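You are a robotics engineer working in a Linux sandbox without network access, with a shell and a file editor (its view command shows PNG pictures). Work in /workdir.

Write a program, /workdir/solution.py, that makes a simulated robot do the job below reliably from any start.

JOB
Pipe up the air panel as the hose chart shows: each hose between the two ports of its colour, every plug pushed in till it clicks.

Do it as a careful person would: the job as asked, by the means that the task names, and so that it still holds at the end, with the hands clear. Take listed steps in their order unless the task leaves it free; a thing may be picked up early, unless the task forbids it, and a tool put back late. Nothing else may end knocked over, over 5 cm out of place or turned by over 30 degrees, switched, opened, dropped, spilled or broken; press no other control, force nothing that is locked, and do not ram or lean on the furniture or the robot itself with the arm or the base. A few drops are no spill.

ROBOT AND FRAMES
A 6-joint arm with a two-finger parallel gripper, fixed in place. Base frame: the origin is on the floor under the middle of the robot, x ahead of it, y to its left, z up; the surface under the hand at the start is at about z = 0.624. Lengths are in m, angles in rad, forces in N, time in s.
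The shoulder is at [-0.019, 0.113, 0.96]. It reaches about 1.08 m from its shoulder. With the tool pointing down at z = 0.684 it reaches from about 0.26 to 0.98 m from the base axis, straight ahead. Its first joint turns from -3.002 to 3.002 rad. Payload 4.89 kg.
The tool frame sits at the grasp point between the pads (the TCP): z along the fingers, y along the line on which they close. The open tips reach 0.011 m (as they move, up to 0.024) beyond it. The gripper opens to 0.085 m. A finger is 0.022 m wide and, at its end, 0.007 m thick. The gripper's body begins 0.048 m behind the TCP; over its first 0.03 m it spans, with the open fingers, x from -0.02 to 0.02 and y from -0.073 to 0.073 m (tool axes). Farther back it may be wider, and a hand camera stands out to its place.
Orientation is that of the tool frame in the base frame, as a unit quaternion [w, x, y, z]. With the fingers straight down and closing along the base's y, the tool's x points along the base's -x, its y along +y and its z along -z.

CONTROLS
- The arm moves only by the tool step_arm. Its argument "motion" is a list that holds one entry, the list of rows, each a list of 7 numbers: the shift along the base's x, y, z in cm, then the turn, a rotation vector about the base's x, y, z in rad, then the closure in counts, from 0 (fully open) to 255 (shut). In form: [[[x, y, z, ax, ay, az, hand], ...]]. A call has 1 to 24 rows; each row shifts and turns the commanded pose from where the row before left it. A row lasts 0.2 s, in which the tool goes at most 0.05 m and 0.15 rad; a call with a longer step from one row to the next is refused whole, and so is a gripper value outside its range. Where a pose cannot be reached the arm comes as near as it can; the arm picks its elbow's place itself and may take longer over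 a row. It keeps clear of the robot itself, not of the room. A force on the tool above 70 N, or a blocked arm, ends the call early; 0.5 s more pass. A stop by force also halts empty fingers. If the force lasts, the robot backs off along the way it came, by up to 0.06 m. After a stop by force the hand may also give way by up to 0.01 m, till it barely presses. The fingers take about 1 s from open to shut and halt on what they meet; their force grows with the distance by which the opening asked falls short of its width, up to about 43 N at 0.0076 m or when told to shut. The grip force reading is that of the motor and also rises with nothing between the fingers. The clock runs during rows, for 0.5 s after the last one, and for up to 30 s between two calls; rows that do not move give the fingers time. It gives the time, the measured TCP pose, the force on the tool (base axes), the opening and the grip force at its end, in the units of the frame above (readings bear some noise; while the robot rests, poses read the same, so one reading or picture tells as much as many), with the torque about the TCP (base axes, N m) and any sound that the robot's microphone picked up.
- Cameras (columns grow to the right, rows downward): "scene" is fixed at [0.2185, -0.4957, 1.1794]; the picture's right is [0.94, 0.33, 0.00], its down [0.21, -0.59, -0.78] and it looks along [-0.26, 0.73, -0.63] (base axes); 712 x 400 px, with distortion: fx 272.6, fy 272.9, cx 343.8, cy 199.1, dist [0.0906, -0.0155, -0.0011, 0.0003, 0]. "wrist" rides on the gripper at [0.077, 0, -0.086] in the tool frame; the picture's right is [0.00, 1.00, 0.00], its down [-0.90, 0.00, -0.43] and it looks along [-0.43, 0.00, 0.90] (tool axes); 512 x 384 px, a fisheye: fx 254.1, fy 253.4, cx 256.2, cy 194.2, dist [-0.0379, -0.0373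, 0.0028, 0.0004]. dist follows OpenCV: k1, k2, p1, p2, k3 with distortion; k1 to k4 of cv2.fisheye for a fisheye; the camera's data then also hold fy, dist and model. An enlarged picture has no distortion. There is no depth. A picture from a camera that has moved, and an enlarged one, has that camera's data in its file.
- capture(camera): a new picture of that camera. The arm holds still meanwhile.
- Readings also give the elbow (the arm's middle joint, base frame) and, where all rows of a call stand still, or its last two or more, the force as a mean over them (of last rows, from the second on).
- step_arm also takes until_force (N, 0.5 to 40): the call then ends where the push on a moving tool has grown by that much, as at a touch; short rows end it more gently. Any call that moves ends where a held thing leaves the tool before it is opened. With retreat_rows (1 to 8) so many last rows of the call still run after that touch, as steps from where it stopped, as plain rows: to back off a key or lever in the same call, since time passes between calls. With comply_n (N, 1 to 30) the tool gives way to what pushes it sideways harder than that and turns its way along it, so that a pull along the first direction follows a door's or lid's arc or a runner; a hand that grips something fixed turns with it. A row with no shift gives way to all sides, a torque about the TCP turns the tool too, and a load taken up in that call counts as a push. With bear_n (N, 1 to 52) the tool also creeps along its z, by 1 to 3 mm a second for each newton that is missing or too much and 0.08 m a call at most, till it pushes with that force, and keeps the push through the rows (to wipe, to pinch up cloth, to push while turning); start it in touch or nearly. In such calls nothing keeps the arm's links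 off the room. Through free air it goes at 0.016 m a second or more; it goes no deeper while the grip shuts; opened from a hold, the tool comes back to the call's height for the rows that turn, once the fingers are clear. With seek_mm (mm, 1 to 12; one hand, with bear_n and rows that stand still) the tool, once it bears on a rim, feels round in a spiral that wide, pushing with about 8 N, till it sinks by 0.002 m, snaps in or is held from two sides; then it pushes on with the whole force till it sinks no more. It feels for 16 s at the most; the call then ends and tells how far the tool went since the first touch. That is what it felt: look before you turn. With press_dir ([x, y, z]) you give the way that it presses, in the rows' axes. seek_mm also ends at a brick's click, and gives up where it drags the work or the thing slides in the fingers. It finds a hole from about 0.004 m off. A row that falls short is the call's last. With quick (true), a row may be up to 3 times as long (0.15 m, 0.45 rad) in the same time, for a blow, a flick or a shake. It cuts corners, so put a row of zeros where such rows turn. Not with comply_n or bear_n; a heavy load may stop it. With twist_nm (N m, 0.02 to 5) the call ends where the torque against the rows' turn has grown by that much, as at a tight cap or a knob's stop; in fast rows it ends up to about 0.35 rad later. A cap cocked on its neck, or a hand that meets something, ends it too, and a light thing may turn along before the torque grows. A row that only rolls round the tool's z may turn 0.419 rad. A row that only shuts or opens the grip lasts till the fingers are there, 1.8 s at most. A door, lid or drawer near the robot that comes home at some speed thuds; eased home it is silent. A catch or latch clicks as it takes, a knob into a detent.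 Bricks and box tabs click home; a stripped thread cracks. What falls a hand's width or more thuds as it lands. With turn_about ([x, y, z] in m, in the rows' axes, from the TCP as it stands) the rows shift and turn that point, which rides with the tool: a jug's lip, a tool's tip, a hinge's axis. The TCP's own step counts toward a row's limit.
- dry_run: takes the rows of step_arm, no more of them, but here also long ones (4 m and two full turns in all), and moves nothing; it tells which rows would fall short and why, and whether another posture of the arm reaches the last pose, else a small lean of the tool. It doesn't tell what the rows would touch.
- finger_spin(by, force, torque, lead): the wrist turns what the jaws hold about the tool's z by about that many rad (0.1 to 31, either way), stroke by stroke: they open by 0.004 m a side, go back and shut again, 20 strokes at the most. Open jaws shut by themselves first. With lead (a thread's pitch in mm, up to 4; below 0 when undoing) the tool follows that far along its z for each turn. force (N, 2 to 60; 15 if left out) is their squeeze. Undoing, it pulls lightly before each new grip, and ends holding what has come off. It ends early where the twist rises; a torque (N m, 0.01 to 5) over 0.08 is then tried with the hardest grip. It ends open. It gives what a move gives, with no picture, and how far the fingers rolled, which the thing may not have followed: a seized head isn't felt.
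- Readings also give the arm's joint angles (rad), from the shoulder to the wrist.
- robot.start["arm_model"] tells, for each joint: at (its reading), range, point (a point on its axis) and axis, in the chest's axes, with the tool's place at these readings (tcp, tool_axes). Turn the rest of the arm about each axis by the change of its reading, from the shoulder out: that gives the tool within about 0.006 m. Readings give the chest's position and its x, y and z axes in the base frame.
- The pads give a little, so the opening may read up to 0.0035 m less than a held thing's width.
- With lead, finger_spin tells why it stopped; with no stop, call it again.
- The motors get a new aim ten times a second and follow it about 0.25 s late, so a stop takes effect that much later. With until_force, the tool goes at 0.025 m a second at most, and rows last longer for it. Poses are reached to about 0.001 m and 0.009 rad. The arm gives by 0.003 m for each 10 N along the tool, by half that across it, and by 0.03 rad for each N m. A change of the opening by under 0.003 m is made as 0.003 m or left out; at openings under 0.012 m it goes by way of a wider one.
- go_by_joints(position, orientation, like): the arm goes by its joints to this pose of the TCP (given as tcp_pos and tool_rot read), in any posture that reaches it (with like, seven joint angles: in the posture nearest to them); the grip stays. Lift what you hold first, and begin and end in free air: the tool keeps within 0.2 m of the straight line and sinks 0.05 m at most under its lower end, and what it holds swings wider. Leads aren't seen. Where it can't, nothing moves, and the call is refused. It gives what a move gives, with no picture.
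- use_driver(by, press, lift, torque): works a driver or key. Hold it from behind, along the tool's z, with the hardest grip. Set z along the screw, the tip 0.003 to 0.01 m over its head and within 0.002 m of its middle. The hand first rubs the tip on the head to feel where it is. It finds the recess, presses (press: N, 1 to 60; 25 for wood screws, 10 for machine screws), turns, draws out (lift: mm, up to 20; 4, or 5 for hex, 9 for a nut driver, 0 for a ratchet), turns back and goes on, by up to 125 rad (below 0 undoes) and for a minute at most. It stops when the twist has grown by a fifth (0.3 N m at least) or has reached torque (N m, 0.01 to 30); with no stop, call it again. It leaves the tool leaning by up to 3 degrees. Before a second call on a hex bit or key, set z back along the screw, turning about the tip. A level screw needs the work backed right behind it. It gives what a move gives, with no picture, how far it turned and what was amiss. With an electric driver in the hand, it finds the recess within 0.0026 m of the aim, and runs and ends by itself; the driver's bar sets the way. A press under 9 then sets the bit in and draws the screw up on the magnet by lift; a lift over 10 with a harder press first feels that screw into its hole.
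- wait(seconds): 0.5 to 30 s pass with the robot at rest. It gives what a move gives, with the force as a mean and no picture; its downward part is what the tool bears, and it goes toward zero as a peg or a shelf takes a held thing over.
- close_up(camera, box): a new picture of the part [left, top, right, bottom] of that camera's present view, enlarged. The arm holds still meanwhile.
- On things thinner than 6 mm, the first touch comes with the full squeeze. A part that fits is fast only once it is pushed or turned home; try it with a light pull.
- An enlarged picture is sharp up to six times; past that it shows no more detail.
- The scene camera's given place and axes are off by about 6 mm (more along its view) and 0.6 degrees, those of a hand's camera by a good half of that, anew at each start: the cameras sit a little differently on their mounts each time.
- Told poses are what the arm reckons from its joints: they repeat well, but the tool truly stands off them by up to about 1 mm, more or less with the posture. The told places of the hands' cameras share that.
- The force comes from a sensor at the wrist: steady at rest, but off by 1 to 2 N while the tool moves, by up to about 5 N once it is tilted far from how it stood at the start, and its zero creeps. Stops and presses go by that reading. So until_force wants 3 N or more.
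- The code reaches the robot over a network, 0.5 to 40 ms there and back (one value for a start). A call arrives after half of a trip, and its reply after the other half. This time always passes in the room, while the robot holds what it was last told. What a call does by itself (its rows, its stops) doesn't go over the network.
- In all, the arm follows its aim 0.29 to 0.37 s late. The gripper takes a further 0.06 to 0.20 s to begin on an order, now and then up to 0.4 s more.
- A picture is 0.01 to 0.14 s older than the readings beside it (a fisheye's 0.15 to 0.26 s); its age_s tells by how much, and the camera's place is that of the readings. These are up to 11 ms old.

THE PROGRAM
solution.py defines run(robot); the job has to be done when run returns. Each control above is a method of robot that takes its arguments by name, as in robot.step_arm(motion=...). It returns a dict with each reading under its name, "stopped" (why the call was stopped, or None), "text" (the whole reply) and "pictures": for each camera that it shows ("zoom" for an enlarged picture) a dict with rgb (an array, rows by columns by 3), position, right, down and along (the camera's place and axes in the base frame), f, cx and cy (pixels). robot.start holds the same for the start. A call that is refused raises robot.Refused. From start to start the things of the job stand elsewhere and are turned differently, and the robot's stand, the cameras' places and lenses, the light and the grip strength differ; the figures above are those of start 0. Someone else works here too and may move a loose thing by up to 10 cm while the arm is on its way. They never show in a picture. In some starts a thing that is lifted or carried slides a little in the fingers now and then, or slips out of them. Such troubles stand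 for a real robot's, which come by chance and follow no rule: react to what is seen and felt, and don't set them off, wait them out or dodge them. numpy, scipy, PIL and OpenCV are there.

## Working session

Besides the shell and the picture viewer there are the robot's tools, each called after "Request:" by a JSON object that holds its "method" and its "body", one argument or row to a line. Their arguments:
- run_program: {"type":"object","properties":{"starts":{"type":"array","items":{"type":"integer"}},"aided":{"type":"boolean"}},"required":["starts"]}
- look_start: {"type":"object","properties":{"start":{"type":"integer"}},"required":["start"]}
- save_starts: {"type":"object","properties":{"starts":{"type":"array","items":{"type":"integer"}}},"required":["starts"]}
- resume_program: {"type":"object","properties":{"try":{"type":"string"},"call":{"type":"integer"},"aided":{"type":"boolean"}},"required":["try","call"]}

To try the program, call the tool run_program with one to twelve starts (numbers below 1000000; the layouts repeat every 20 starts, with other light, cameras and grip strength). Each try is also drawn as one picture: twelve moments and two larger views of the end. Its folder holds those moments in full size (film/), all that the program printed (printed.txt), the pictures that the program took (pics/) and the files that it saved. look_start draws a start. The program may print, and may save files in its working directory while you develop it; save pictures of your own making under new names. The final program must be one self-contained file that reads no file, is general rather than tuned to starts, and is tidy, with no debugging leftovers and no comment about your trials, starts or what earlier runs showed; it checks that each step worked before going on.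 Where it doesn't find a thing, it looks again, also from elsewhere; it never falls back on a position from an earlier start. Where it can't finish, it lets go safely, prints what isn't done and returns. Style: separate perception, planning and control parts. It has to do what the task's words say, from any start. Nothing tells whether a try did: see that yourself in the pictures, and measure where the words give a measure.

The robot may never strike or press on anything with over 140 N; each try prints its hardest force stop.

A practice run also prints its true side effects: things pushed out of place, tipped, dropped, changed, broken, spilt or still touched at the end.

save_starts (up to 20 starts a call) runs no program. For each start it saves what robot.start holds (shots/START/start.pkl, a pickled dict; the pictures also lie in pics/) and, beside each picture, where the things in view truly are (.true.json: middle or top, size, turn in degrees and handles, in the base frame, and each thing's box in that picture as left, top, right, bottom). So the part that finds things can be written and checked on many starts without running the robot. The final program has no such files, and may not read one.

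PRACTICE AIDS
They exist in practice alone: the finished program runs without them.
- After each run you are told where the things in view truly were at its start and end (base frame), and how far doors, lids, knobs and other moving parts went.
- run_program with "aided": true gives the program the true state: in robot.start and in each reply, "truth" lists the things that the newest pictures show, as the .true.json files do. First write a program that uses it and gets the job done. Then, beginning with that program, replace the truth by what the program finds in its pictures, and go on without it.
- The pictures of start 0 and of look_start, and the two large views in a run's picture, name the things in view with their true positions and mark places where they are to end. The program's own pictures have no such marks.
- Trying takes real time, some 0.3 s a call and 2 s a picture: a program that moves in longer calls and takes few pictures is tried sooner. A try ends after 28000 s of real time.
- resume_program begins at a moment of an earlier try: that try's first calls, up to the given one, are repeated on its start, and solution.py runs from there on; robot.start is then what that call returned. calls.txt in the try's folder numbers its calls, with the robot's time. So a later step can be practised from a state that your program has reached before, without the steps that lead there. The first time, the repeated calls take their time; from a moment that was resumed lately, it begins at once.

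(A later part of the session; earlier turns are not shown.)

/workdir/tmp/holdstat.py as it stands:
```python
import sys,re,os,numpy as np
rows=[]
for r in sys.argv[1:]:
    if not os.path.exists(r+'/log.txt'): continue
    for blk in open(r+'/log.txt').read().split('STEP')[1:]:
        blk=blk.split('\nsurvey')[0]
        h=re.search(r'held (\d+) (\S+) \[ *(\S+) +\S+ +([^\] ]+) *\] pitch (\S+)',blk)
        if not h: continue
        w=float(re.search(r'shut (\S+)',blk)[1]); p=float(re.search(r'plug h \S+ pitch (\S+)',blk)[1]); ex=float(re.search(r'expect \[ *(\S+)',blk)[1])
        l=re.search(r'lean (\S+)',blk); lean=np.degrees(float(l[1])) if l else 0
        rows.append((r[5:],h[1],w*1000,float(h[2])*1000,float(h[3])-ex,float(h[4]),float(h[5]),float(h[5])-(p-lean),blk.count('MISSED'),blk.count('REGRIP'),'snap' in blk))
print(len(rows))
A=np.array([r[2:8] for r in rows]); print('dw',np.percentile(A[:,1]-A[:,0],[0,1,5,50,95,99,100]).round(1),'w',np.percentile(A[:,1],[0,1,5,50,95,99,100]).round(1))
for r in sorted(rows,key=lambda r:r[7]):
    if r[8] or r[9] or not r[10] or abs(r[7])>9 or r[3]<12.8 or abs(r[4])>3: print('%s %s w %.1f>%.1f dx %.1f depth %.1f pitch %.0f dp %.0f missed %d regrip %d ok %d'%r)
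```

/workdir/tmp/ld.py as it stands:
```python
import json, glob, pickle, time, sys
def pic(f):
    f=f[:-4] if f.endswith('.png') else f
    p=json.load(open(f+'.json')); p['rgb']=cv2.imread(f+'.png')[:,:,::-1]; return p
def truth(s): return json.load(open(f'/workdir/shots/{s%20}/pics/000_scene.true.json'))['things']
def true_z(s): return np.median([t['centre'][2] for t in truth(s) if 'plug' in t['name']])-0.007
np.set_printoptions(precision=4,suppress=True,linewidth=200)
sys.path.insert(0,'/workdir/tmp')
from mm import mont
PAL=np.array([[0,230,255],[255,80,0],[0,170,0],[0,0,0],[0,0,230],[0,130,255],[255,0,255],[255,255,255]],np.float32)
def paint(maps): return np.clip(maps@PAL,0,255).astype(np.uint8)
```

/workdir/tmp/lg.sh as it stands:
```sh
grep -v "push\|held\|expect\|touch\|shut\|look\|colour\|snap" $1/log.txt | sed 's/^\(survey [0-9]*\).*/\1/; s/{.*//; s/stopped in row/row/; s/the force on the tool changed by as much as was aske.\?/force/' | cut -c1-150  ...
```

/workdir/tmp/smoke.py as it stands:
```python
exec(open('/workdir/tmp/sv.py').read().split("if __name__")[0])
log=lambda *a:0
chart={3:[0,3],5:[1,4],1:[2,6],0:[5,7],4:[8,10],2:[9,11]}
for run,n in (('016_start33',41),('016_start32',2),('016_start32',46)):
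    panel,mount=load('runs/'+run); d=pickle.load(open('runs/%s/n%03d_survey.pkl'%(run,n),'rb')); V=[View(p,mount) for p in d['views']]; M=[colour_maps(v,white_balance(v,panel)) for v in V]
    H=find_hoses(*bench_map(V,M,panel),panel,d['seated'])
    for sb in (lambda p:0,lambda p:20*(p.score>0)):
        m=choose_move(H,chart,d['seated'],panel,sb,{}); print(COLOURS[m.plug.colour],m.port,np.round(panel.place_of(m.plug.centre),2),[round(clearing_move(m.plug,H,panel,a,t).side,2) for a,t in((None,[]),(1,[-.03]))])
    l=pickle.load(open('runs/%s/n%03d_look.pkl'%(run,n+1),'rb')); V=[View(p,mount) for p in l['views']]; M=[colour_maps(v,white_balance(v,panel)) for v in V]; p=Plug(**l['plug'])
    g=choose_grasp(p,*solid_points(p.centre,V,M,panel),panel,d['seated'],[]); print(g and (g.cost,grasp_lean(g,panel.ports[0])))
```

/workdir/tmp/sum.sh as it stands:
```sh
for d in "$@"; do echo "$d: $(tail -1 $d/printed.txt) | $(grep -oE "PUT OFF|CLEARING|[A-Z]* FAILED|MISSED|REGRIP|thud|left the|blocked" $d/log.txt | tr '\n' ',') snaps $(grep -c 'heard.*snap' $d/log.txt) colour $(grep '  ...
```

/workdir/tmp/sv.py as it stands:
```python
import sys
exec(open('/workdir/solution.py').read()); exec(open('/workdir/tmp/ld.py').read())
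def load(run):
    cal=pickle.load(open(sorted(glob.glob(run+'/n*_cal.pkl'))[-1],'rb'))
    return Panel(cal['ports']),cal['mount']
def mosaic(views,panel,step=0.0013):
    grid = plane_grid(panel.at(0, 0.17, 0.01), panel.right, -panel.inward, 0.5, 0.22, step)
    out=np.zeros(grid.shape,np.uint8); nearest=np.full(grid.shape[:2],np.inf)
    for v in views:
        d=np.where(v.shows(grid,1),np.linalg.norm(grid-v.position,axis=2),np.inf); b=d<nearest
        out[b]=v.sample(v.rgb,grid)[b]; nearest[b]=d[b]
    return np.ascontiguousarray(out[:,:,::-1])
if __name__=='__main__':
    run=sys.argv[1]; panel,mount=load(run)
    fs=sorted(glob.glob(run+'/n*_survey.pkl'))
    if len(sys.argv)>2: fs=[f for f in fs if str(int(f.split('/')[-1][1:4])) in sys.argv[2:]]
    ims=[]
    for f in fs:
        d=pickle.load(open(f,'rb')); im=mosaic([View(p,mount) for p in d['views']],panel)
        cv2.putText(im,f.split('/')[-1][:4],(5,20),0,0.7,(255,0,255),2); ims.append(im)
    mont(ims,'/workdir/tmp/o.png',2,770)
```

```bash
cd /workdir && sed -i 's/clearing_move(m.plug,H,panel,a,t)/clearing_move(m.plug,H,panel,[1,4],a,t)/' tmp/smoke.py && python3 tmp/smoke.py 2>&1 | tail -9
```

```text
black 0 [-0.3   0.12  0.01] [np.float64(-0.38), np.float64(-0.34)]
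black None [-0.13  0.25  0.  ] [np.float64(-0.28), np.float64(-0.34)]
None
blue None [-0.11  0.1   0.01] [np.float64(-0.18), np.float64(-0.14)]
yellow None [-0.25  0.3   0.  ] [np.float64(-0.25), np.float64(-0.34)]
(np.float64(1.0), np.float64(0.1494020196422598))
orange 4 [0.02 0.02 0.01] [np.float64(0.04), np.float64(-0.07)]
yellow None [-0.27  0.3   0.  ] [np.float64(0.44), np.float64(-0.11)]
(np.float64(25.40050795730895), np.float64(0.14086952575022943))
```

Request:
{"method": "run_program", "body": {
  "starts": [81,84]
}}

```text
start 81: the program ran to its end; ended at 1484 s after 820 calls; force stops 0; side effects: none; picture: runs/019_start81/film.png
truly, at the start (base frame, m): yellow hose middle [0.141, 0.69, 0.627]; yellow plug middle [0.221, 0.802, 0.63], turned -49.0 degrees; yellow plug middle [0.263, 0.754, 0.63], turned -49.0 degrees; blue hose middle [0.272, 0.534, 0.627]; blue plug middle [0.281, 0.67, 0.63], turned -17.0 degrees; blue plug middle [0.342, 0.652, 0.63], turned -17.0 degrees; green hose middle [0.327, 0.534, 0.63]; green plug middle [0.393, 0.648, 0.631], turned 157.0 degrees; green plug middle [0.445, 0.581, 0.63], turned 105.0 degrees; black hose middle [0.445, 0.419, 0.627]; black plug middle [0.493, 0.538, 0.63], turned -39.0 degrees; black plug middle [0.535, 0.525, 0.63], turned -29.0 degrees; red hose middle [0.558, 0.372, 0.628]; red plug middle [0.575, 0.505, 0.63], turned -21.0 degrees; red plug middle [0.626, 0.49, 0.63], turned -17.0 degrees; orange hose middle [0.599, 0.33, 0.628]
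truly, at the end (base frame, m): yellow hose middle [0.437, 0.538, 0.647]; yellow plug middle [0.483, 0.672, 0.668], turned -42.0 degrees; yellow plug middle [0.565, 0.598, 0.668], turned -42.0 degrees; blue hose middle [0.365, 0.621, 0.648]; blue plug middle [0.35, 0.792, 0.668], turned -41.0 degrees; blue plug middle [0.535, 0.625, 0.668], turned -44.0 degrees; green hose middle [0.585, 0.405, 0.651]; green plug middle [0.721, 0.458, 0.668], turned 138.0 degrees; green plug middle [0.625, 0.545, 0.668], turned 138.0 degrees; black hose middle [0.26, 0.7, 0.648]; black plug middle [0.29, 0.846, 0.668], turned -42.0 degrees; black plug middle [0.402, 0.746, 0.668], turned -42.0 degrees; red hose middle [0.549, 0.437, 0.646]; red plug middle [0.595, 0.571, 0.668], turned -42.0 degrees; red plug middle [0.676, 0.498, 0.668], turned -42.0 degrees; orange hose middle [0.302, 0.665, 0.65]
Done: every plug clicked into its port and is seen there.
rounds 21

start 84: the program ran to its end; ended at 1134 s after 633 calls; force stops 0; side effects: none; picture: runs/019_start84/film.png
truly, at the start (base frame, m): yellow hose middle [0.099, 0.594, 0.614]; yellow plug middle [0.207, 0.679, 0.617], turned -65.0 degrees; yellow plug middle [0.234, 0.621, 0.617], turned -65.0 degrees; blue hose middle [0.223, 0.449, 0.616]; blue plug middle [0.324, 0.547, 0.617], turned -61.0 degrees; blue plug middle [0.366, 0.455, 0.617], turned -74.0 degrees; green hose middle [0.317, 0.433, 0.614]; green plug middle [0.384, 0.554, 0.617], turned -43.0 degrees; green plug middle [0.437, 0.502, 0.617], turned -46.0 degrees; black hose middle [0.431, 0.319, 0.615]; black plug middle [0.447, 0.455, 0.617], turned -20.0 degrees; black plug middle [0.512, 0.432, 0.617], turned -23.0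 degrees; red hose middle [0.409, 0.298, 0.618]; red plug middle [0.512, 0.375, 0.618], turned 131.0 degrees; red plug middle [0.54, 0.314, 0.617], turned 95.0 degrees; orange hose middle [0.567, 0.19, 0.614]
truly, at the end (base frame, m): yellow hose middle [0.437, 0.425, 0.635]; yellow plug middle [0.493, 0.556, 0.655], turned -46.0 degrees; yellow plug middle [0.568, 0.476, 0.655], turned -47.0 degrees; blue hose middle [0.37, 0.515, 0.637]; blue plug middle [0.541, 0.505, 0.655], turned 132.0 degrees; blue plug middle [0.37, 0.686, 0.655], turned 135.0 degrees; green hose middle [0.573, 0.282, 0.635]; green plug middle [0.624, 0.417, 0.655], turned -46.0 degrees; green plug middle [0.713, 0.323, 0.655], turned -47.0 degrees; black hose middle [0.272, 0.602, 0.636]; black plug middle [0.315, 0.745, 0.655], turned -46.0 degrees; black plug middle [0.417, 0.636, 0.655], turned -47.0 degrees; red hose middle [0.539, 0.317, 0.634]; red plug middle [0.596, 0.446, 0.655], turned -46.0 degrees; red plug middle [0.671, 0.367, 0.655], turned -47.0 degrees; orange hose middle [0.314, 0.562, 0.634]
Done: every plug clicked into its port and is seen there.
rounds 14
```

```bash
cd /workdir && bash tmp/sum.sh runs/019_* | cut -c1-250; bash tmp/lg.sh runs/019_start81 | sed 's/plan .* STEP/STEP/' | cut -c1-230; python3 tmp/land3.py runs/019_*
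```

```text
runs/019_start81: rounds 21 | PUT OFF,CLEARING,PICK FAILED,CLEARING,PICK FAILED,CLEARING,PICK FAILED,PICK FAILED,PICK FAILED,PICK FAILED,CLEARING, snaps 12 colour 1.0 sits 0.7 margin  0.39  hold  3.2
runs/019_start84: rounds 14 | PUT OFF, snaps 12 colour 0.83 sits 0.7 margin  0.36  hold  3.3
row score 10.381667918857982 63 fit [7, 5, 4, 5, 5, 5, 5, 5, 4, 5] rms mm 0.15 [ 1.4 -0.6 -0.2 2.8 0.8 -5.1] bench 0.6232 chart votes 
 2 STEP black to None 0.425 from [0.069 0.106 0.007] 42.3 plug h 7.0 pitch 0.3 score 1.31 r 7 open 26.0 side 0.0 swerve 0 cost 0.0 stop row 5: force104.6 [-0.92 -0.7 4.5 ] z 0.654 
 4 STEP red to 10 0.09 from [0.199 0.05 0.007] 120.9 plug h 7.0 pitch 0.2 score 1.40 r 7 open 26.0 side 0.0 swerve 0 cost 0.0 
 7 STEP red to 8 None from [0.082 0.116 0.007] 218.4 plug h 7.0 pitch 0.4 score 1.35 r 7 open 26.0 side 0.0 swerve 0 cost 0.0 
 10 STEP green to 11 0.05 from [-0.08 0.089 0.007] 291.1 plug h 7.9 pitch 5.7 score 1.47 r 7 open 26.0 side 0.0 swerve 0 cost 0.0 PUT OFF 
 12 STEP green to 9 0.335 from [-0. 0.104 0.007] 313.4 plug h 7.0 pitch 0.1 score 1.42 r 7 open 26.0 side 0.0 swerve 0 cost 0.0 
 15 STEP green to 11 None from [0.264 0.197 0.007] 413.4 plug h 7.1 pitch 2.0 score 1.39 r 3 open 13.5 side -2.3 swerve 0 cost 47.2 CLEARING 0.05 None stop row 5: force434.6 [-0.5 -0.7 2.2] z 0.652 PICK FAILED 
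 17 STEP green to 11 None from [0.264 0.197 0.007] 452.3 plug h 7.0 pitch 1.7 score 1.41 r 3 open 13.5 side -2.3 swerve 0 cost 44.7 CLEARING 0.05 None stop row 5: force473.6 [ 0. -0.5 1.7] z 0.652 PICK FAILED 
 19 STEP green to 11 None from [0.264 0.197 0.007] 491.2 plug h 7.0 pitch 1.6 score 1.41 r 3 open 13.5 side -2.3 swerve 0 cost 101.2 CLEARING 0.05 None stop row 4: force512.0 [1.1 0.3 1.6] z 0.653 PICK FAILED 
 21 STEP green to 11 None from [0.264 0.197 0.007] 529.1 plug h 7.0 pitch 1.5 score 1.41 r 7 open 21.5 side -2.3 swerve 0 cost 111.1 stop row 7: force550.1 [ 0.2 -0.1 1.4] z 0.653 PICK FAILED 
 23 STEP yellow to 7 -0.06 from [-0.249 0.098 0.007] 566.6 plug h 7.0 pitch -0.6 score 1.33 r 7 open 26.0 side 0.0 swerve 0 cost 0.0 
 26 STEP yellow to 5 None from [-0.065 0.116 0.007] 665.3 plug h 7.0 pitch -1.1 score 1.29 r 7 open 26.0 side 0.0 swerve 0 cost 0.0 
 29 STEP blue to 6 -0.115 from [-0.118 0.122 0.007] 736.3 plug h 7.0 pitch -0.3 score 1.36 r 7 open 26.0 side 0.0 swerve 0 cost 1.0 
 32 STEP blue to 2 None from [-0.101 0.116 0.007] 834.5 plug h 7.0 pitch 0.1 score 1.34 r 7 open 26.0 side 0.0 swerve 0 cost 0.0 
 35 STEP orange to 4 -0.255 from [0.381 0.103 0.007] 907.2 plug h 7.0 pitch -1.4 score 1.36 r 7 open 21.5 side 2.3 swerve 4 cost 16.4 
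 38 STEP green to 11 None from [0.28 0.197 0.007] 1009.5 plug h 7.1 pitch 2.0 score 1.44 r 7 open 26.0 side 0.0 swerve 0 cost 0.0 
 41 STEP orange to 1 None from [-0.221 0.119 0.007] 1082.0 plug h 7.0 pitch -1.2 score 1.20 r 7 open 26.0 side 0.0 swerve 24 cost 12.1 
 44 STEP black to 3 -0.31 from [0.428 0.108 0.007] 1152.9 plug h 7.0 pitch 0.3 score 1.45 r 7 open 23.5 side -1.2 swerve -10 cost 7.4 stop row 8: force1170.6 [0.7 0. 0. ] z 0.653 PICK FAILED 
 46 STEP black to 0 -0.055 from [0.402 0.101 0.007] 1186.0 plug h 7.0 pitch 0.5 score 1.44 r 7 open 24.5 side 0.7 swerve 14 cost 8.2 stop row 8: force1207.6 [0.5 0.7 1.2] z 0.653 PICK FAILED 
 48 STEP black to 3 -0.31 from [0.428 0.108 0.007] 1223.6 plug h 7.0 pitch 0.4 score 1.46 r 3 open 18.0 side 0.0 swerve -6 cost 29.1 CLEARING -0.32 -0.4299999999999999 
 50 STEP black to 3 -0.31 from [-0.32 0.1 0.007] 1310.6 plug h 7.0 pitch 0.2 score 1.23 r 7 open 26.0 side 0.0 swerve 0 cost 0.0 
 53 STEP black to 0 None from [-0.294 0.13 0.007] 1410.8 plug h 7.0 pitch 0.4 score 1.30 r 7 open 26.0 side 0.0 swerve 0 cost 0.0 
 56 
019_start81 12  gre  9 rest  -7   3   47 (first  53) plan 17 got  10  20  -59  h 7.0 pitch 0.1 
019_start84 24  blu  2 rest  -4   2   35 (first  13) plan 14 got  15  12  -48  h 7.0 pitch 0.1 
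019_start81 35  ora  4 rest  -2   1   24 (first  18) plan 19 got  15  12  -48  h 7.0 pitch -1.4 
12
```

```bash
cd /workdir && python3 tmp/sv.py runs/019_start81 15 44; grep -h -B2 -A0 "PICK FAILED" runs/019_start81/log.txt runs/018_start6[04]/log.txt | cut -c1-140 | grep -v "^--\|PICK"
```

```text
      stop stopped in row 5: the force on the tool changed by as much as was aske 434.6 [-0.5 -0.7  2.2] z 0.652
   touch at [0.2 0.6 4. ] height 29.0 w 0.0133 [-0.5 -0.7  2.2]
      stop stopped in row 5: the force on the tool changed by as much as was aske 473.6 [ 0.  -0.5  1.7] z 0.652
   touch at [-0.1  0.4  3.9] height 28.9 w 0.0136 [ 0.  -0.5  1.7]
      stop stopped in row 4: the force on the tool changed by as much as was aske 512.0 [1.1 0.3 1.6] z 0.653
   touch at [-0.3  0.2  4.9] height 29.9 w 0.0133 [1.1 0.3 1.6]
      stop stopped in row 7: the force on the tool changed by as much as was aske 550.1 [ 0.2 -0.1  1.4] z 0.653
   touch at [0.5 0.7 5. ] height 30.0 w 0.0211 [ 0.2 -0.1  1.4]
      stop stopped in row 8: the force on the tool changed by as much as was aske 1170.6 [0.7 0.  0. ] z 0.653
   touch at [ 0.5 -1.1  5.1] height 30.1 w 0.0228 [0.7 0.  0. ]
      stop stopped in row 8: the force on the tool changed by as much as was aske 1207.6 [0.5 0.7 1.2] z 0.653
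   touch at [-0.2  1.   5.2] height 30.2 w 0.0245 [0.5 0.7 1.2]
      stop stopped in row 7: the force on the tool changed by as much as was aske 239.5 [ 0.  -0.2  2.9] z 0.657
   touch at [0.4 0.1 4.6] height 29.8 w 0.0212 [ 0.  -0.2  2.9]
   CLEARING -0.1 None
      stop stopped in row 15: the force on the tool changed by as much as was ask 755.4 [0.21 0.17 7.59] z 0.683
   CLEARING -0.1 None
      stop stopped in row 14: the force on the tool changed by as much as was ask 787.8 [-3.7 -1.5  4.2] z 0.686
   touch at [ 0.2  0.7 -0.5] height 40.7 w 0.0201 [-6.8  6.1  7.6]
   shut 0.0201 height 41.2 [-6.11  7.33  7.26]
      stop stopped in row 4: the force on the tool changed by as much as was aske 1226.5 [-0.6  0.1  1.2] z 0.659
   touch at [0.5 0.1 4.5] height 30.4 w 0.0136 [-0.6  0.1  1.2]
   touch at [ 0.1 -0.7 -2.5] height 33.9 w 0.0173 [0.1 2.2 3.7]
   shut 0.0 height 33.7 [0.03 0.76 1.27]
   touch at [ 0.  -0.  -0.3] height 24.7 w 0.018 [-1.5  0.8  7.5]
   shut 0.0 height 24.5 [-0.99  0.45  5.65]
   touch at [ 0.   0.1 -0.3] height 24.7 w 0.0177 [-2.6  3.   4.8]
   shut 0.0 height 24.4 [-1.56  1.46  2.65]
   touch at [ 0.5 -0.  -0.7] height 24.3 w 0.0184 [-0.5  1.5  0.4]
   shut 0.0 height 26.0 [-0.3   0.94 -0.16]
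      stop stopped in row 7: the force on the tool changed by as much as was aske 2097.5 [-0.6 -3.5  2.6] z 0.667
   touch at [ 0.7 -0.8  8.5] height 38.4 w 0.0258 [-0.6 -3.5  2.6]
```

View /workdir/tmp/o.png

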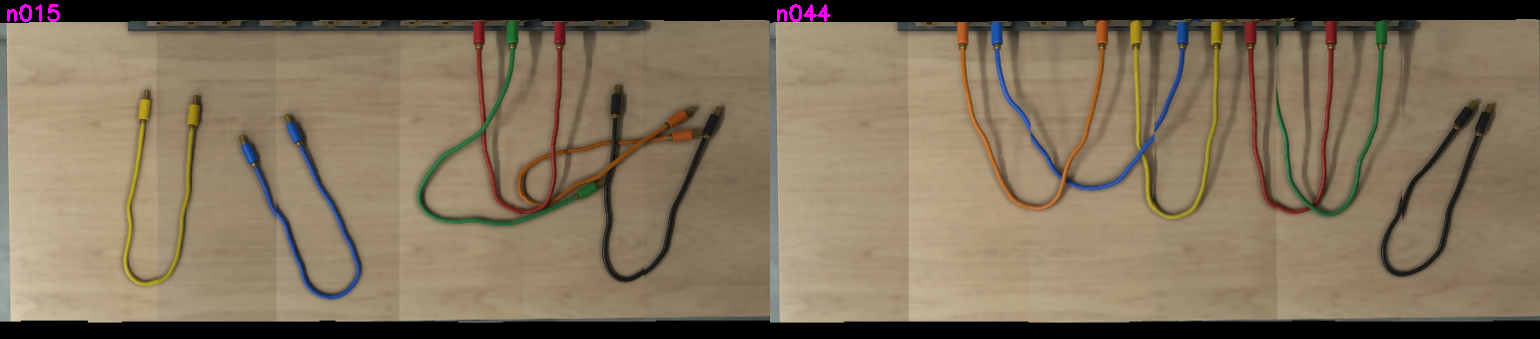

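Request:
{"method": "run_program", "body": {
  "starts": [62,66,68,69,72,74,75,78,87,91]
}}

```text
start 62: the program ran to its end; ended at 1417 s after 758 calls; force stops 0; side effects: none; picture: runs/020_start62/film.png
truly, at the start (base frame, m): yellow hose middle [0.278, 0.707, 0.632]; yellow plug middle [0.385, 0.793, 0.635], turned -65.0 degrees; yellow plug middle [0.412, 0.735, 0.635], turned -65.0 degrees; blue hose middle [0.421, 0.507, 0.634]; blue plug middle [0.418, 0.645, 0.635], turned -13.0 degrees; blue plug middle [0.477, 0.629, 0.635], turned -10.0 degrees; green hose middle [0.478, 0.452, 0.634]; green plug middle [0.516, 0.572, 0.636], turned -34.0 degrees; green plug middle [0.566, 0.566, 0.635], turned -28.0 degrees; black hose middle [0.559, 0.415, 0.632]; black plug middle [0.622, 0.537, 0.635], turned -41.0 degrees; black plug middle [0.67, 0.494, 0.635], turned -41.0 degrees; red hose middle [0.616, 0.328, 0.634]; red plug middle [0.698, 0.433, 0.635], turned -48.0 degrees; red plug middle [0.709, 0.419, 0.635], turned -36.0 degrees; orange hose middle [0.693, 0.303, 0.634]
truly, at the end (base frame, m): yellow hose middle [0.568, 0.501, 0.651]; yellow plug middle [0.619, 0.632, 0.673], turned -43.0 degrees; yellow plug middle [0.698, 0.556, 0.673], turned -44.0 degrees; blue hose middle [0.497, 0.585, 0.655]; blue plug middle [0.489, 0.757, 0.673], turned -42.0 degrees; blue plug middle [0.669, 0.584, 0.673], turned -46.0 degrees; green hose middle [0.708, 0.368, 0.656]; green plug middle [0.756, 0.501, 0.673], turned -44.0 degrees; green plug middle [0.849, 0.411, 0.673], turned -44.0 degrees; black hose middle [0.395, 0.668, 0.656]; black plug middle [0.431, 0.812, 0.673], turned -43.0 degrees; black plug middle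 [0.539, 0.709, 0.673], turned -44.0 degrees; red hose middle [0.678, 0.395, 0.655]; red plug middle [0.806, 0.452, 0.673], turned 136.0 degrees; red plug middle [0.727, 0.529, 0.673], turned 137.0 degrees; orange hose middle [0.439, 0.63, 0.653]
Done: every plug clicked into its port and is seen there.
rounds 17

start 66: the program ran to its end; ended at 1173 s after 633 calls; force stops 0; side effects: none; picture: runs/020_start66/film.png
truly, at the start (base frame, m): yellow hose middle [0.256, 0.495, 0.63]; yellow plug middle [0.338, 0.605, 0.633], turned -50.0 degrees; yellow plug middle [0.379, 0.556, 0.633], turned -50.0 degrees; blue hose middle [0.339, 0.274, 0.63]; blue plug middle [0.399, 0.404, 0.633], turned -40.0 degrees; blue plug middle [0.474, 0.322, 0.633], turned -56.0 degrees; green hose middle [0.43, 0.298, 0.632]; green plug middle [0.466, 0.431, 0.633], turned -30.0 degrees; green plug middle [0.534, 0.392, 0.633], turned -34.0 degrees; black hose middle [0.487, 0.256, 0.633]; black plug middle [0.59, 0.338, 0.634], turned 142.0 degrees; black plug middle [0.567, 0.367, 0.633], turned 133.0 degrees; red hose middle [0.541, 0.173, 0.63]; red plug middle [0.656, 0.231, 0.633], turned -79.0 degrees; red plug middle [0.674, 0.205, 0.633], turned -65.0 degrees; orange hose middle [0.731, -0.009, 0.63]
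truly, at the end (base frame, m): yellow hose middle [0.516, 0.282, 0.651]; yellow plug middle [0.571, 0.414, 0.671], turned -46.0 degrees; yellow plug middle [0.648, 0.335, 0.671], turned -46.0 degrees; blue hose middle [0.449, 0.372, 0.65]; blue plug middle [0.446, 0.543, 0.671], turned -44.0 degrees; blue plug middle [0.62, 0.364, 0.671], turned -48.0 degrees; green hose middle [0.655, 0.14, 0.653]; green plug middle [0.703, 0.277, 0.671], turned -45.0 degrees; green plug middle [0.793, 0.184, 0.671], turned -47.0 degrees; black hose middle [0.351, 0.457, 0.655]; black plug middle [0.495, 0.493, 0.671], turned 134.0 degrees; black plug middle [0.391, 0.601, 0.671], turned 134.0 degrees; red hose middle [0.621, 0.175, 0.65]; red plug middle [0.676, 0.306, 0.671], turned -46.0 degrees; red plug middle [0.752, 0.227, 0.671], turned -46.0 degrees; orange hose middle [0.388, 0.422, 0.65]
Done: every plug clicked into its port and is seen there.
rounds 14

start 68: the program ran to its end; ended at 1185 s after 649 calls; force stops 0; side effects: none; picture: runs/020_start68/film.png
truly, at the start (base frame, m): yellow hose middle [0.139, 0.565, 0.626]; yellow plug middle [0.249, 0.647, 0.629], turned -67.0 degrees; yellow plug middle [0.274, 0.588, 0.629], turned -67.0 degrees; blue hose middle [0.219, 0.46, 0.626]; blue plug middle [0.309, 0.563, 0.629], turned -55.0 degrees; blue plug middle [0.346, 0.511, 0.629], turned -55.0 degrees; green hose middle [0.344, 0.344, 0.628]; green plug middle [0.412, 0.466, 0.629], turned -41.0 degrees; green plug middle [0.447, 0.427, 0.63], turned -36.0 degrees; black hose middle [0.407, 0.304, 0.628]; black plug middle [0.495, 0.404, 0.629], turned -55.0 degrees; black plug middle [0.536, 0.359, 0.629], turned -55.0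 degrees; red hose middle [0.499, 0.184, 0.626]; red plug middle [0.574, 0.299, 0.629], turned -47.0 degrees; red plug middle [0.618, 0.252, 0.629], turned -47.0 degrees; orange hose middle [0.627, 0.086, 0.626]
truly, at the end (base frame, m): yellow hose middle [0.43, 0.387, 0.648]; yellow plug middle [0.492, 0.515, 0.667], turned -48.0 degrees; yellow plug middle [0.565, 0.432, 0.667], turned -49.0 degrees; blue hose middle [0.368, 0.477, 0.647]; blue plug middle [0.373, 0.649, 0.667], turned -47.0 degrees; blue plug middle [0.538, 0.462, 0.667], turned -50.0 degrees; green hose middle [0.562, 0.24, 0.647]; green plug middle [0.618, 0.372, 0.667], turned -49.0 degrees; green plug middle [0.704, 0.275, 0.668], turned -49.0 degrees; black hose middle [0.273, 0.569, 0.648]; black plug middle [0.32, 0.71, 0.667], turned -48.0 degrees; black plug middle [0.419, 0.597, 0.667], turned -49.0 degrees; red hose middle [0.53, 0.275, 0.647]; red plug middle [0.591, 0.402, 0.667], turned -48.0 degrees; red plug middle [0.664, 0.32, 0.667], turned -49.0 degrees; orange hose middle [0.311, 0.528, 0.647]
Done: every plug clicked into its port and is seen there.
rounds 14

start 69: the program ran to its end; ended at 1350 s after 732 calls; force stops 0; side effects: none; picture: runs/020_start69/film.png
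truly, at the start (base frame, m): yellow hose middle [0.182, 0.558, 0.633]; yellow plug middle [0.23, 0.688, 0.633], turned -32.0 degrees; yellow plug middle [0.279, 0.653, 0.633], turned -33.0 degrees; blue hose middle [0.23, 0.605, 0.63]; blue plug middle [0.287, 0.735, 0.633], turned -35.0 degrees; blue plug middle [0.326, 0.692, 0.633], turned -30.0 degrees; green hose middle [0.26, 0.566, 0.633]; green plug middle [0.381, 0.62, 0.633], turned -78.0 degrees; green plug middle [0.391, 0.596, 0.633], turned -66.0 degrees; black hose middle [0.44, 0.383, 0.633]; black plug middle [0.459, 0.522, 0.633], turned -18.0 degrees; black plug middle [0.498, 0.499, 0.633], turned -13.0 degrees; red hose middle [0.49, 0.343, 0.633]; red plug middle [0.554, 0.458, 0.633], turned -42.0 degrees; red plug middle [0.581, 0.441, 0.633], turned -30.0 degrees; orange hose middle [0.512, 0.316, 0.634]
truly, at the end (base frame, m): yellow hose middle [0.43, 0.499, 0.654]; yellow plug middle [0.556, 0.566, 0.671], turned 141.0 degrees; yellow plug middle [0.47, 0.635, 0.671], turned 142.0 degrees; blue hose middle [0.351, 0.579, 0.651]; blue plug middle [0.329, 0.746, 0.671], turned -37.0 degrees; blue plug middle [0.524, 0.591, 0.671], turned -40.0 degrees; green hose middle [0.59, 0.374, 0.651]; green plug middle [0.619, 0.517, 0.671], turned -38.0 degrees; green plug middle [0.72, 0.436, 0.671], turned -39.0 degrees; black hose middle [0.246, 0.648, 0.652]; black plug middle [0.266, 0.796, 0.671], turned -38.0 degrees; black plug middle [0.384, 0.703, 0.671], turned -39.0 degrees; red hose middle [0.543, 0.413, 0.649]; red plug middle [0.587, 0.541, 0.671], turned -39.0 degrees; red plug middle [0.673, 0.473, 0.671], turned -39.0 degrees; orange hose middle [0.29, 0.616, 0.651]
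Done: every plug clicked into its port and is seen there.
rounds 17

start 72: the program ran to its end; ended at 1429 s after 781 calls; force stops 0; side effects: none; picture: runs/020_start72/film.png
truly, at the start (base frame, m): yellow hose middle [0.233, 0.712, 0.627]; yellow plug middle [0.302, 0.831, 0.63], turned -44.0 degrees; yellow plug middle [0.349, 0.787, 0.63], turned -44.0 degrees; blue hose middle [0.366, 0.572, 0.627]; blue plug middle [0.389, 0.707, 0.63], turned -24.0 degrees; blue plug middle [0.448, 0.681, 0.63], turned -24.0 degrees; green hose middle [0.462, 0.539, 0.627]; green plug middle [0.508, 0.665, 0.63], turned -35.0 degrees; green plug middle [0.559, 0.638, 0.63], turned -32.0 degrees; black hose middle [0.492, 0.438, 0.628]; black plug middle [0.583, 0.533, 0.63], turned 142.0 degrees; black plug middle [0.61, 0.484, 0.632], turned 102.0 degrees; red hose middle [0.636, 0.343, 0.628]; red plug middle [0.669, 0.473, 0.63], turned -26.0 degrees; red plug middle [0.701, 0.458, 0.63], turned -15.0 degrees; orange hose middle [0.673, 0.278, 0.628]
truly, at the end (base frame, m): yellow hose middle [0.531, 0.558, 0.706]; yellow plug middle [0.568, 0.677, 0.667], turned -47.0 degrees; yellow plug middle [0.643, 0.597, 0.668], turned -47.0 degrees; blue hose middle [0.444, 0.637, 0.65]; blue plug middle [0.446, 0.809, 0.668], turned -46.0 degrees; blue plug middle [0.616, 0.626, 0.668], turned -48.0 degrees; green hose middle [0.648, 0.401, 0.649]; green plug middle [0.698, 0.538, 0.668], turned -47.0 degrees; green plug middle [0.786, 0.443, 0.668], turned -48.0 degrees; black hose middle [0.349, 0.724, 0.651]; black plug middle [0.493, 0.758, 0.668], turned 133.0 degrees; black plug middle [0.391, 0.867, 0.668], turned 133.0 degrees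; red hose middle [0.612, 0.439, 0.649]; red plug middle [0.745, 0.487, 0.668], turned 133.0 degrees; red plug middle [0.671, 0.567, 0.668], turned 133.0 degrees; orange hose middle [0.388, 0.685, 0.646]
Done: every plug clicked into its port and is seen there.
rounds 20

start 74: the program ran to its end; ended at 1397 s after 777 calls; force stops 0; side effects: none; picture: runs/020_start74/film.png
truly, at the start (base frame, m): yellow hose middle [0.223, 0.496, 0.622]; yellow plug middle [0.322, 0.591, 0.625], turned -60.0 degrees; yellow plug middle [0.355, 0.536, 0.625], turned -60.0 degrees; blue hose middle [0.322, 0.391, 0.622]; blue plug middle [0.394, 0.507, 0.625], turned -45.0 degrees; blue plug middle [0.439, 0.461, 0.625], turned -45.0 degrees; green hose middle [0.405, 0.291, 0.624]; green plug middle [0.481, 0.404, 0.625], turned -45.0 degrees; green plug middle [0.519, 0.365, 0.626], turned -46.0 degrees; black hose middle [0.467, 0.246, 0.624]; black plug middle [0.583, 0.316, 0.625], turned -68.0 degrees; black plug middle [0.587, 0.294, 0.625], turned -55.0 degrees; red hose middle [0.592, 0.111, 0.626]; red plug middle [0.658, 0.229, 0.625], turned -43.0 degrees; red plug middle [0.705, 0.185, 0.625], turned -43.0 degrees; orange hose middle [0.539, 0.004, 0.622]
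truly, at the end (base frame, m): yellow hose middle [0.512, 0.299, 0.642]; yellow plug middle [0.584, 0.421, 0.663], turned -53.0 degrees; yellow plug middle [0.649, 0.333, 0.663], turned -54.0 degrees; blue hose middle [0.457, 0.395, 0.644]; blue plug middle [0.477, 0.566, 0.663], turned -52.0 degrees; blue plug middle [0.625, 0.365, 0.663], turned -55.0 degrees; green hose middle [0.631, 0.138, 0.643]; green plug middle [0.696, 0.268, 0.663], turned -53.0 degrees; green plug middle [0.773, 0.164, 0.663], turned -54.0 degrees; black hose middle [0.371, 0.493, 0.647]; black plug middle [0.518, 0.51, 0.663], turned 126.0 degrees; black plug middle [0.43, 0.631, 0.664], turned 126.0 degrees; red hose middle [0.6, 0.181, 0.642]; red plug middle [0.673, 0.3, 0.663], turned -53.0 degrees; red plug middle [0.738, 0.212, 0.663], turned -54.0 degrees; orange hose middle [0.404, 0.453, 0.642]
Done: every plug clicked into its port and is seen there.
rounds 19

start 75: the program ran to its end; ended at 1262 s after 686 calls; force stops 0; side effects: none; picture: runs/020_start75/film.png
truly, at the start (base frame, m): yellow hose middle [0.371, 0.592, 0.633]; yellow plug middle [0.49, 0.661, 0.636], turned -46.0 degrees; blue hose middle [0.419, 0.392, 0.634]; blue plug middle [0.519, 0.488, 0.636], turned -61.0 degrees; blue plug middle [0.56, 0.405, 0.636], turned -72.0 degrees; green hose middle [0.529, 0.385, 0.633]; green plug middle [0.593, 0.506, 0.636], turned -41.0 degrees; green plug middle [0.641, 0.464, 0.636], turned -41.0 degrees; black hose middle [0.565, 0.286, 0.633]; black plug middle [0.673, 0.37, 0.636], turned -65.0 degrees; black plug middle [0.7, 0.312, 0.636], turned -65.0 degrees; red hose middle [0.703, 0.156, 0.639]; red plug middle [0.748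, 0.283, 0.636], turned -34.0 degrees; red plug middle [0.801, 0.249, 0.636], turned -36.0 degrees; orange hose middle [0.646, 0.137, 0.633]; orange plug middle [0.773, 0.19, 0.636], turned -80.0 degrees
truly, at the end (base frame, m): yellow hose middle [0.624, 0.366, 0.654]; yellow plug middle [0.691, 0.49, 0.674], turned -50.0 degrees; yellow plug middle [0.761, 0.405, 0.674], turned -51.0 degrees; blue hose middle [0.566, 0.457, 0.653]; blue plug middle [0.577, 0.628, 0.674], turned -49.0 degrees; blue plug middle [0.735, 0.436, 0.674], turned -52.0 degrees; green hose middle [0.752, 0.212, 0.654]; green plug middle [0.812, 0.343, 0.674], turned -50.0 degrees; green plug middle [0.895, 0.243, 0.674], turned -50.0 degrees; black hose middle [0.474, 0.55, 0.654]; black plug middle [0.526, 0.69, 0.674], turned -50.0 degrees; black plug middle [0.621, 0.575, 0.674], turned -51.0 degrees; red hose middle [0.724, 0.248, 0.657]; red plug middle [0.787, 0.374, 0.674], turned -50.0 degrees; red plug middle [0.856, 0.289, 0.674], turned -51.0 degrees; orange hose middle [0.511, 0.508, 0.656]
Done: every plug clicked into its port and is seen there.
rounds 15

start 78: the program ran to its end; ended at 1201 s after 658 calls; force stops 0; side effects: none; picture: runs/020_start78/film.png
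truly, at the start (base frame, m): yellow hose middle [0.126, 0.631, 0.621]; yellow plug middle [0.231, 0.718, 0.624], turned -64.0 degrees; yellow plug middle [0.26, 0.661, 0.624], turned -64.0 degrees; blue hose middle [0.26, 0.481, 0.621]; blue plug middle [0.328, 0.599, 0.624], turned -44.0 degrees; blue plug middle [0.375, 0.555, 0.624], turned -43.0 degrees; green hose middle [0.398, 0.442, 0.621]; green plug middle [0.439, 0.573, 0.624], turned -31.0 degrees; green plug middle [0.494, 0.54, 0.624], turned -31.0 degrees; black hose middle [0.464, 0.39, 0.621]; black plug middle [0.527, 0.511, 0.624], turned -41.0 degrees; black plug middle [0.576, 0.47, 0.624], turned -41.0 degrees; red hose middle [0.559, 0.281, 0.621]; red plug middle [0.612, 0.406, 0.624], turned -36.0 degrees; red plug middle [0.665, 0.368, 0.624], turned -37.0 degrees; orange hose middle [0.594, 0.188, 0.621]
truly, at the end (base frame, m): yellow hose middle [0.473, 0.447, 0.641]; yellow plug middle [0.508, 0.584, 0.662], turned -37.0 degrees; yellow plug middle [0.595, 0.518, 0.662], turned -38.0 degrees; blue hose middle [0.394, 0.523, 0.642]; blue plug middle [0.365, 0.693, 0.662], turned -36.0 degrees; blue plug middle [0.563, 0.542, 0.662], turned -39.0 degrees; green hose middle [0.633, 0.326, 0.644]; green plug middle [0.659, 0.469, 0.662], turned -37.0 degrees; green plug middle [0.762, 0.391, 0.662], turned -38.0 degrees; black hose middle [0.283, 0.593, 0.642]; black plug middle [0.301, 0.742, 0.662], turned -36.0 degrees; black plug middle [0.42, 0.651, 0.662], turned -38.0 degrees; red hose middle [0.593, 0.356, 0.641]; red plug middle [0.627, 0.494, 0.662], turned -37.0 degrees; red plug middle [0.714, 0.427, 0.662], turned -38.0 degrees; orange hose middle [0.328, 0.562, 0.643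]
Done: every plug clicked into its port and is seen there.
rounds 14

start 87: the program ran to its end; ended at 1250 s after 687 calls; force stops 0; side effects: none; picture: runs/020_start87/film.png
truly, at the start (base frame, m): yellow hose middle [0.165, 0.563, 0.625]; yellow plug middle [0.169, 0.7, 0.628], turned -15.0 degrees; yellow plug middle [0.231, 0.684, 0.628], turned -15.0 degrees; blue hose middle [0.198, 0.486, 0.628]; blue plug middle [0.264, 0.592, 0.63], turned 157.0 degrees; blue plug middle [0.307, 0.562, 0.628], turned 119.0 degrees; green hose middle [0.297, 0.41, 0.625]; green plug middle [0.38, 0.517, 0.628], turned -50.0 degrees; green plug middle [0.416, 0.477, 0.628], turned -50.0 degrees; black hose middle [0.383, 0.379, 0.625]; black plug middle [0.477, 0.478, 0.628], turned -58.0 degrees; black plug middle [0.512, 0.424, 0.628], turned -57.0 degrees; red hose middle [0.504, 0.266, 0.627]; red plug middle [0.573, 0.388, 0.628], turned -41.0 degrees; red plug middle [0.612, 0.343, 0.628], turned -39.0 degrees; orange hose middle [0.501, 0.17, 0.628]
truly, at the end (base frame, m): yellow hose middle [0.455, 0.4, 0.647]; yellow plug middle [0.494, 0.537, 0.666], turned -38.0 degrees; yellow plug middle [0.58, 0.469, 0.666], turned -39.0 degrees; blue hose middle [0.376, 0.48, 0.648]; blue plug middle [0.548, 0.494, 0.666], turned 140.0 degrees; blue plug middle [0.353, 0.649, 0.666], turned 143.0 degrees; green hose middle [0.612, 0.278, 0.645]; green plug middle [0.642, 0.419, 0.666], turned -38.0 degrees; green plug middle [0.744, 0.339, 0.666], turned -39.0 degrees; black hose middle [0.267, 0.552, 0.645]; black plug middle [0.29, 0.698, 0.666], turned -37.0 degrees; black plug middle [0.407, 0.605, 0.666], turned -39.0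 degrees; red hose middle [0.572, 0.309, 0.651]; red plug middle [0.697, 0.376, 0.666], turned 142.0 degrees; red plug middle [0.611, 0.444, 0.666], turned 142.0 degrees; orange hose middle [0.312, 0.519, 0.646]
Done: every plug clicked into its port and is seen there.
rounds 16

start 91: the program ran to its end; ended at 1249 s after 678 calls; force stops 0; side effects: none; picture: runs/020_start91/film.png
truly, at the start (base frame, m): yellow hose middle [0.35, 0.469, 0.623]; yellow plug middle [0.319, 0.61, 0.623], turned 2.0 degrees; yellow plug middle [0.42, 0.591, 0.624], turned -18.0 degrees; blue hose middle [0.378, 0.382, 0.622]; blue plug middle [0.47, 0.481, 0.626], turned -53.0 degrees; blue plug middle [0.5, 0.438, 0.623], turned -52.0 degrees; green hose middle [0.404, 0.48, 0.625]; green plug middle [0.527, 0.543, 0.623], turned -74.0 degrees; green plug middle [0.538, 0.486, 0.623], turned -76.0 degrees; black hose middle [0.52, 0.323, 0.62]; black plug middle [0.584, 0.444, 0.623], turned -41.0 degrees; black plug middle [0.633, 0.402, 0.623], turned -41.0 degrees; red hose middle [0.588, 0.187, 0.62]; red plug middle [0.635, 0.318, 0.623], turned -29.0 degrees; red plug middle [0.669, 0.289, 0.623], turned -24.0 degrees; orange hose middle [0.658, 0.075, 0.622]
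truly, at the end (base frame, m): yellow hose middle [0.58, 0.366, 0.643]; yellow plug middle [0.713, 0.42, 0.662], turned 135.0 degrees; yellow plug middle [0.635, 0.497, 0.662], turned 135.0 degrees; blue hose middle [0.511, 0.456, 0.643]; blue plug middle [0.509, 0.625, 0.662], turned -44.0 degrees; blue plug middle [0.684, 0.448, 0.661], turned -47.0 degrees; green hose middle [0.722, 0.226, 0.641]; green plug middle [0.769, 0.363, 0.662], turned -46.0 degrees; green plug middle [0.86, 0.27, 0.662], turned -46.0 degrees; black hose middle [0.417, 0.536, 0.641]; black plug middle [0.453, 0.682, 0.661], turned -44.0 degrees; black plug middle [0.558, 0.576, 0.661], turned -46.0 degrees; red hose middle [0.705, 0.248, 0.641]; red plug middle [0.741, 0.391, 0.661], turned -44.0 degrees; red plug middle [0.818, 0.313, 0.661], turned -45.0 degrees; orange hose middle [0.454, 0.501, 0.647]
Done: every plug clicked into its port and is seen there.
rounds 16
```

```bash
cd /workdir; sed -i 's/grep -h " held"/grep -h "  held"/; s/grep -h . held. /grep -h "  held" /' tmp/sum.sh; bash tmp/sum.sh runs/020_* | cut -c1-250; bash tmp/lg.sh runs/020_start72 | sed 's/plan .* STEP/STEP/' | grep yellow | cut -c1-260; python3 tmp/land3.py runs/020_*; python3 tmp/land2.py runs/020_* | grep BAD; python3 tmp/holdstat.py runs/019_* runs/020_*
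```

```text
runs/020_start62: rounds 17 | PUT OFF,REGRIP,MISSED,REGRIP,PUT OFF, snaps 12 colour 0.95 sits 0.6 margin  0.21  hold  3.2
runs/020_start66: rounds 14 | PUT OFF, snaps 12 colour 1.0 sits 0.6 margin  0.35  hold  3.1
runs/020_start68: rounds 14 | CARRY FAILED, snaps 12 colour 0.98 sits 0.3 margin  0.30  hold  2.9
runs/020_start69: rounds 17 | thud,PUT OFF,PUT OFF,CARRY FAILED,MISSED, snaps 12 colour 1.0 sits 0.5 margin  0.24  hold  3.0
runs/020_start72: rounds 20 | PUT OFF,PUT OFF,PUT OFF,PUT OFF,PUT OFF, snaps 12 colour 0.98 sits 0.8 margin  0.33  hold  3.3
runs/020_start74: rounds 19 | PICK FAILED,PICK FAILED,PUT OFF,PUT OFF,CLEARING, snaps 12 colour 0.99 sits 0.7 margin  0.34  hold  3.1
runs/020_start75: rounds 15 | CLEARING,thud, snaps 12 colour 0.99 sits 0.7 margin  0.18  hold  2.8
runs/020_start78: rounds 14 | MISSED,CLEARING,thud, snaps 12 colour 1.0 sits 0.5 margin  0.30  hold  3.1
runs/020_start87: rounds 16 | CLEARING,CARRY FAILED,PUT OFF,PUT OFF,CLEARING, snaps 12 colour 1.0 sits 0.7 margin  0.25  hold  3.2
runs/020_start91: rounds 16 | PUT OFF,thud,PICK FAILED,PUT OFF, snaps 12 colour 0.98 sits 0.5 margin  0.30  hold  3.1
 36 STEP yellow to 7 -0.16 from [-0.26 0.098 0.007] 906.1 plug h 7.0 pitch -1.0 score 1.38 r 7 open 26.0 side 0.0 swerve 4 cost 2.4 
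 39 STEP yellow to 5 None from [-0.066 0.131 0.007] 1005.6 plug h 7.0 pitch -1.5 score 1.33 r 7 open 26.0 side 0.0 swerve 0 cost 0.0 
020_start69 30  yel  5 rest -11   9   84 (first   0) plan 23 got  16  20  -59  h 7.0 pitch -0.4 
020_start91 34  yel  5 rest -10   7   66 (first  24) plan 14 got  14   8  -41  h 7.0 pitch -1.0 
020_start91 26  blu  2 rest  -3   2   41 (first   0) plan 18 got  17  14  -53  h 7.8 pitch -5.1 
020_start62 27  red  8 rest  -4   1   36 (first  11) plan 14 got  14  10  -47  h 7.0 pitch 0.4 
020_start87 14  blu  2 rest  -4   2   35 (first  35) plan 14 got  14  10  -41  h 7.0 pitch 0.0 
60
144
dw [-0.5 -0.5 -0.4  0.   0.   0.5  0.5] w [12.7 13.1 13.1 13.3 13.7 13.7 13.7]
020_start91 20 w 13.2>12.7 dx -0.4 depth 17.5 pitch 1 dp 0 missed 0 regrip 0 ok 1
020_start62 17 w 13.3>13.3 dx 1.4 depth 16.5 pitch -5 dp 10 missed 1 regrip 2 ok 1
020_start78 33 w 13.2>13.2 dx 1.3 depth 18.5 pitch 10 dp 10 missed 1 regrip 0 ok 1
020_start69 35 w 13.3>13.3 dx 1.2 depth 16.3 pitch -2 dp 11 missed 1 regrip 0 ok 1
```

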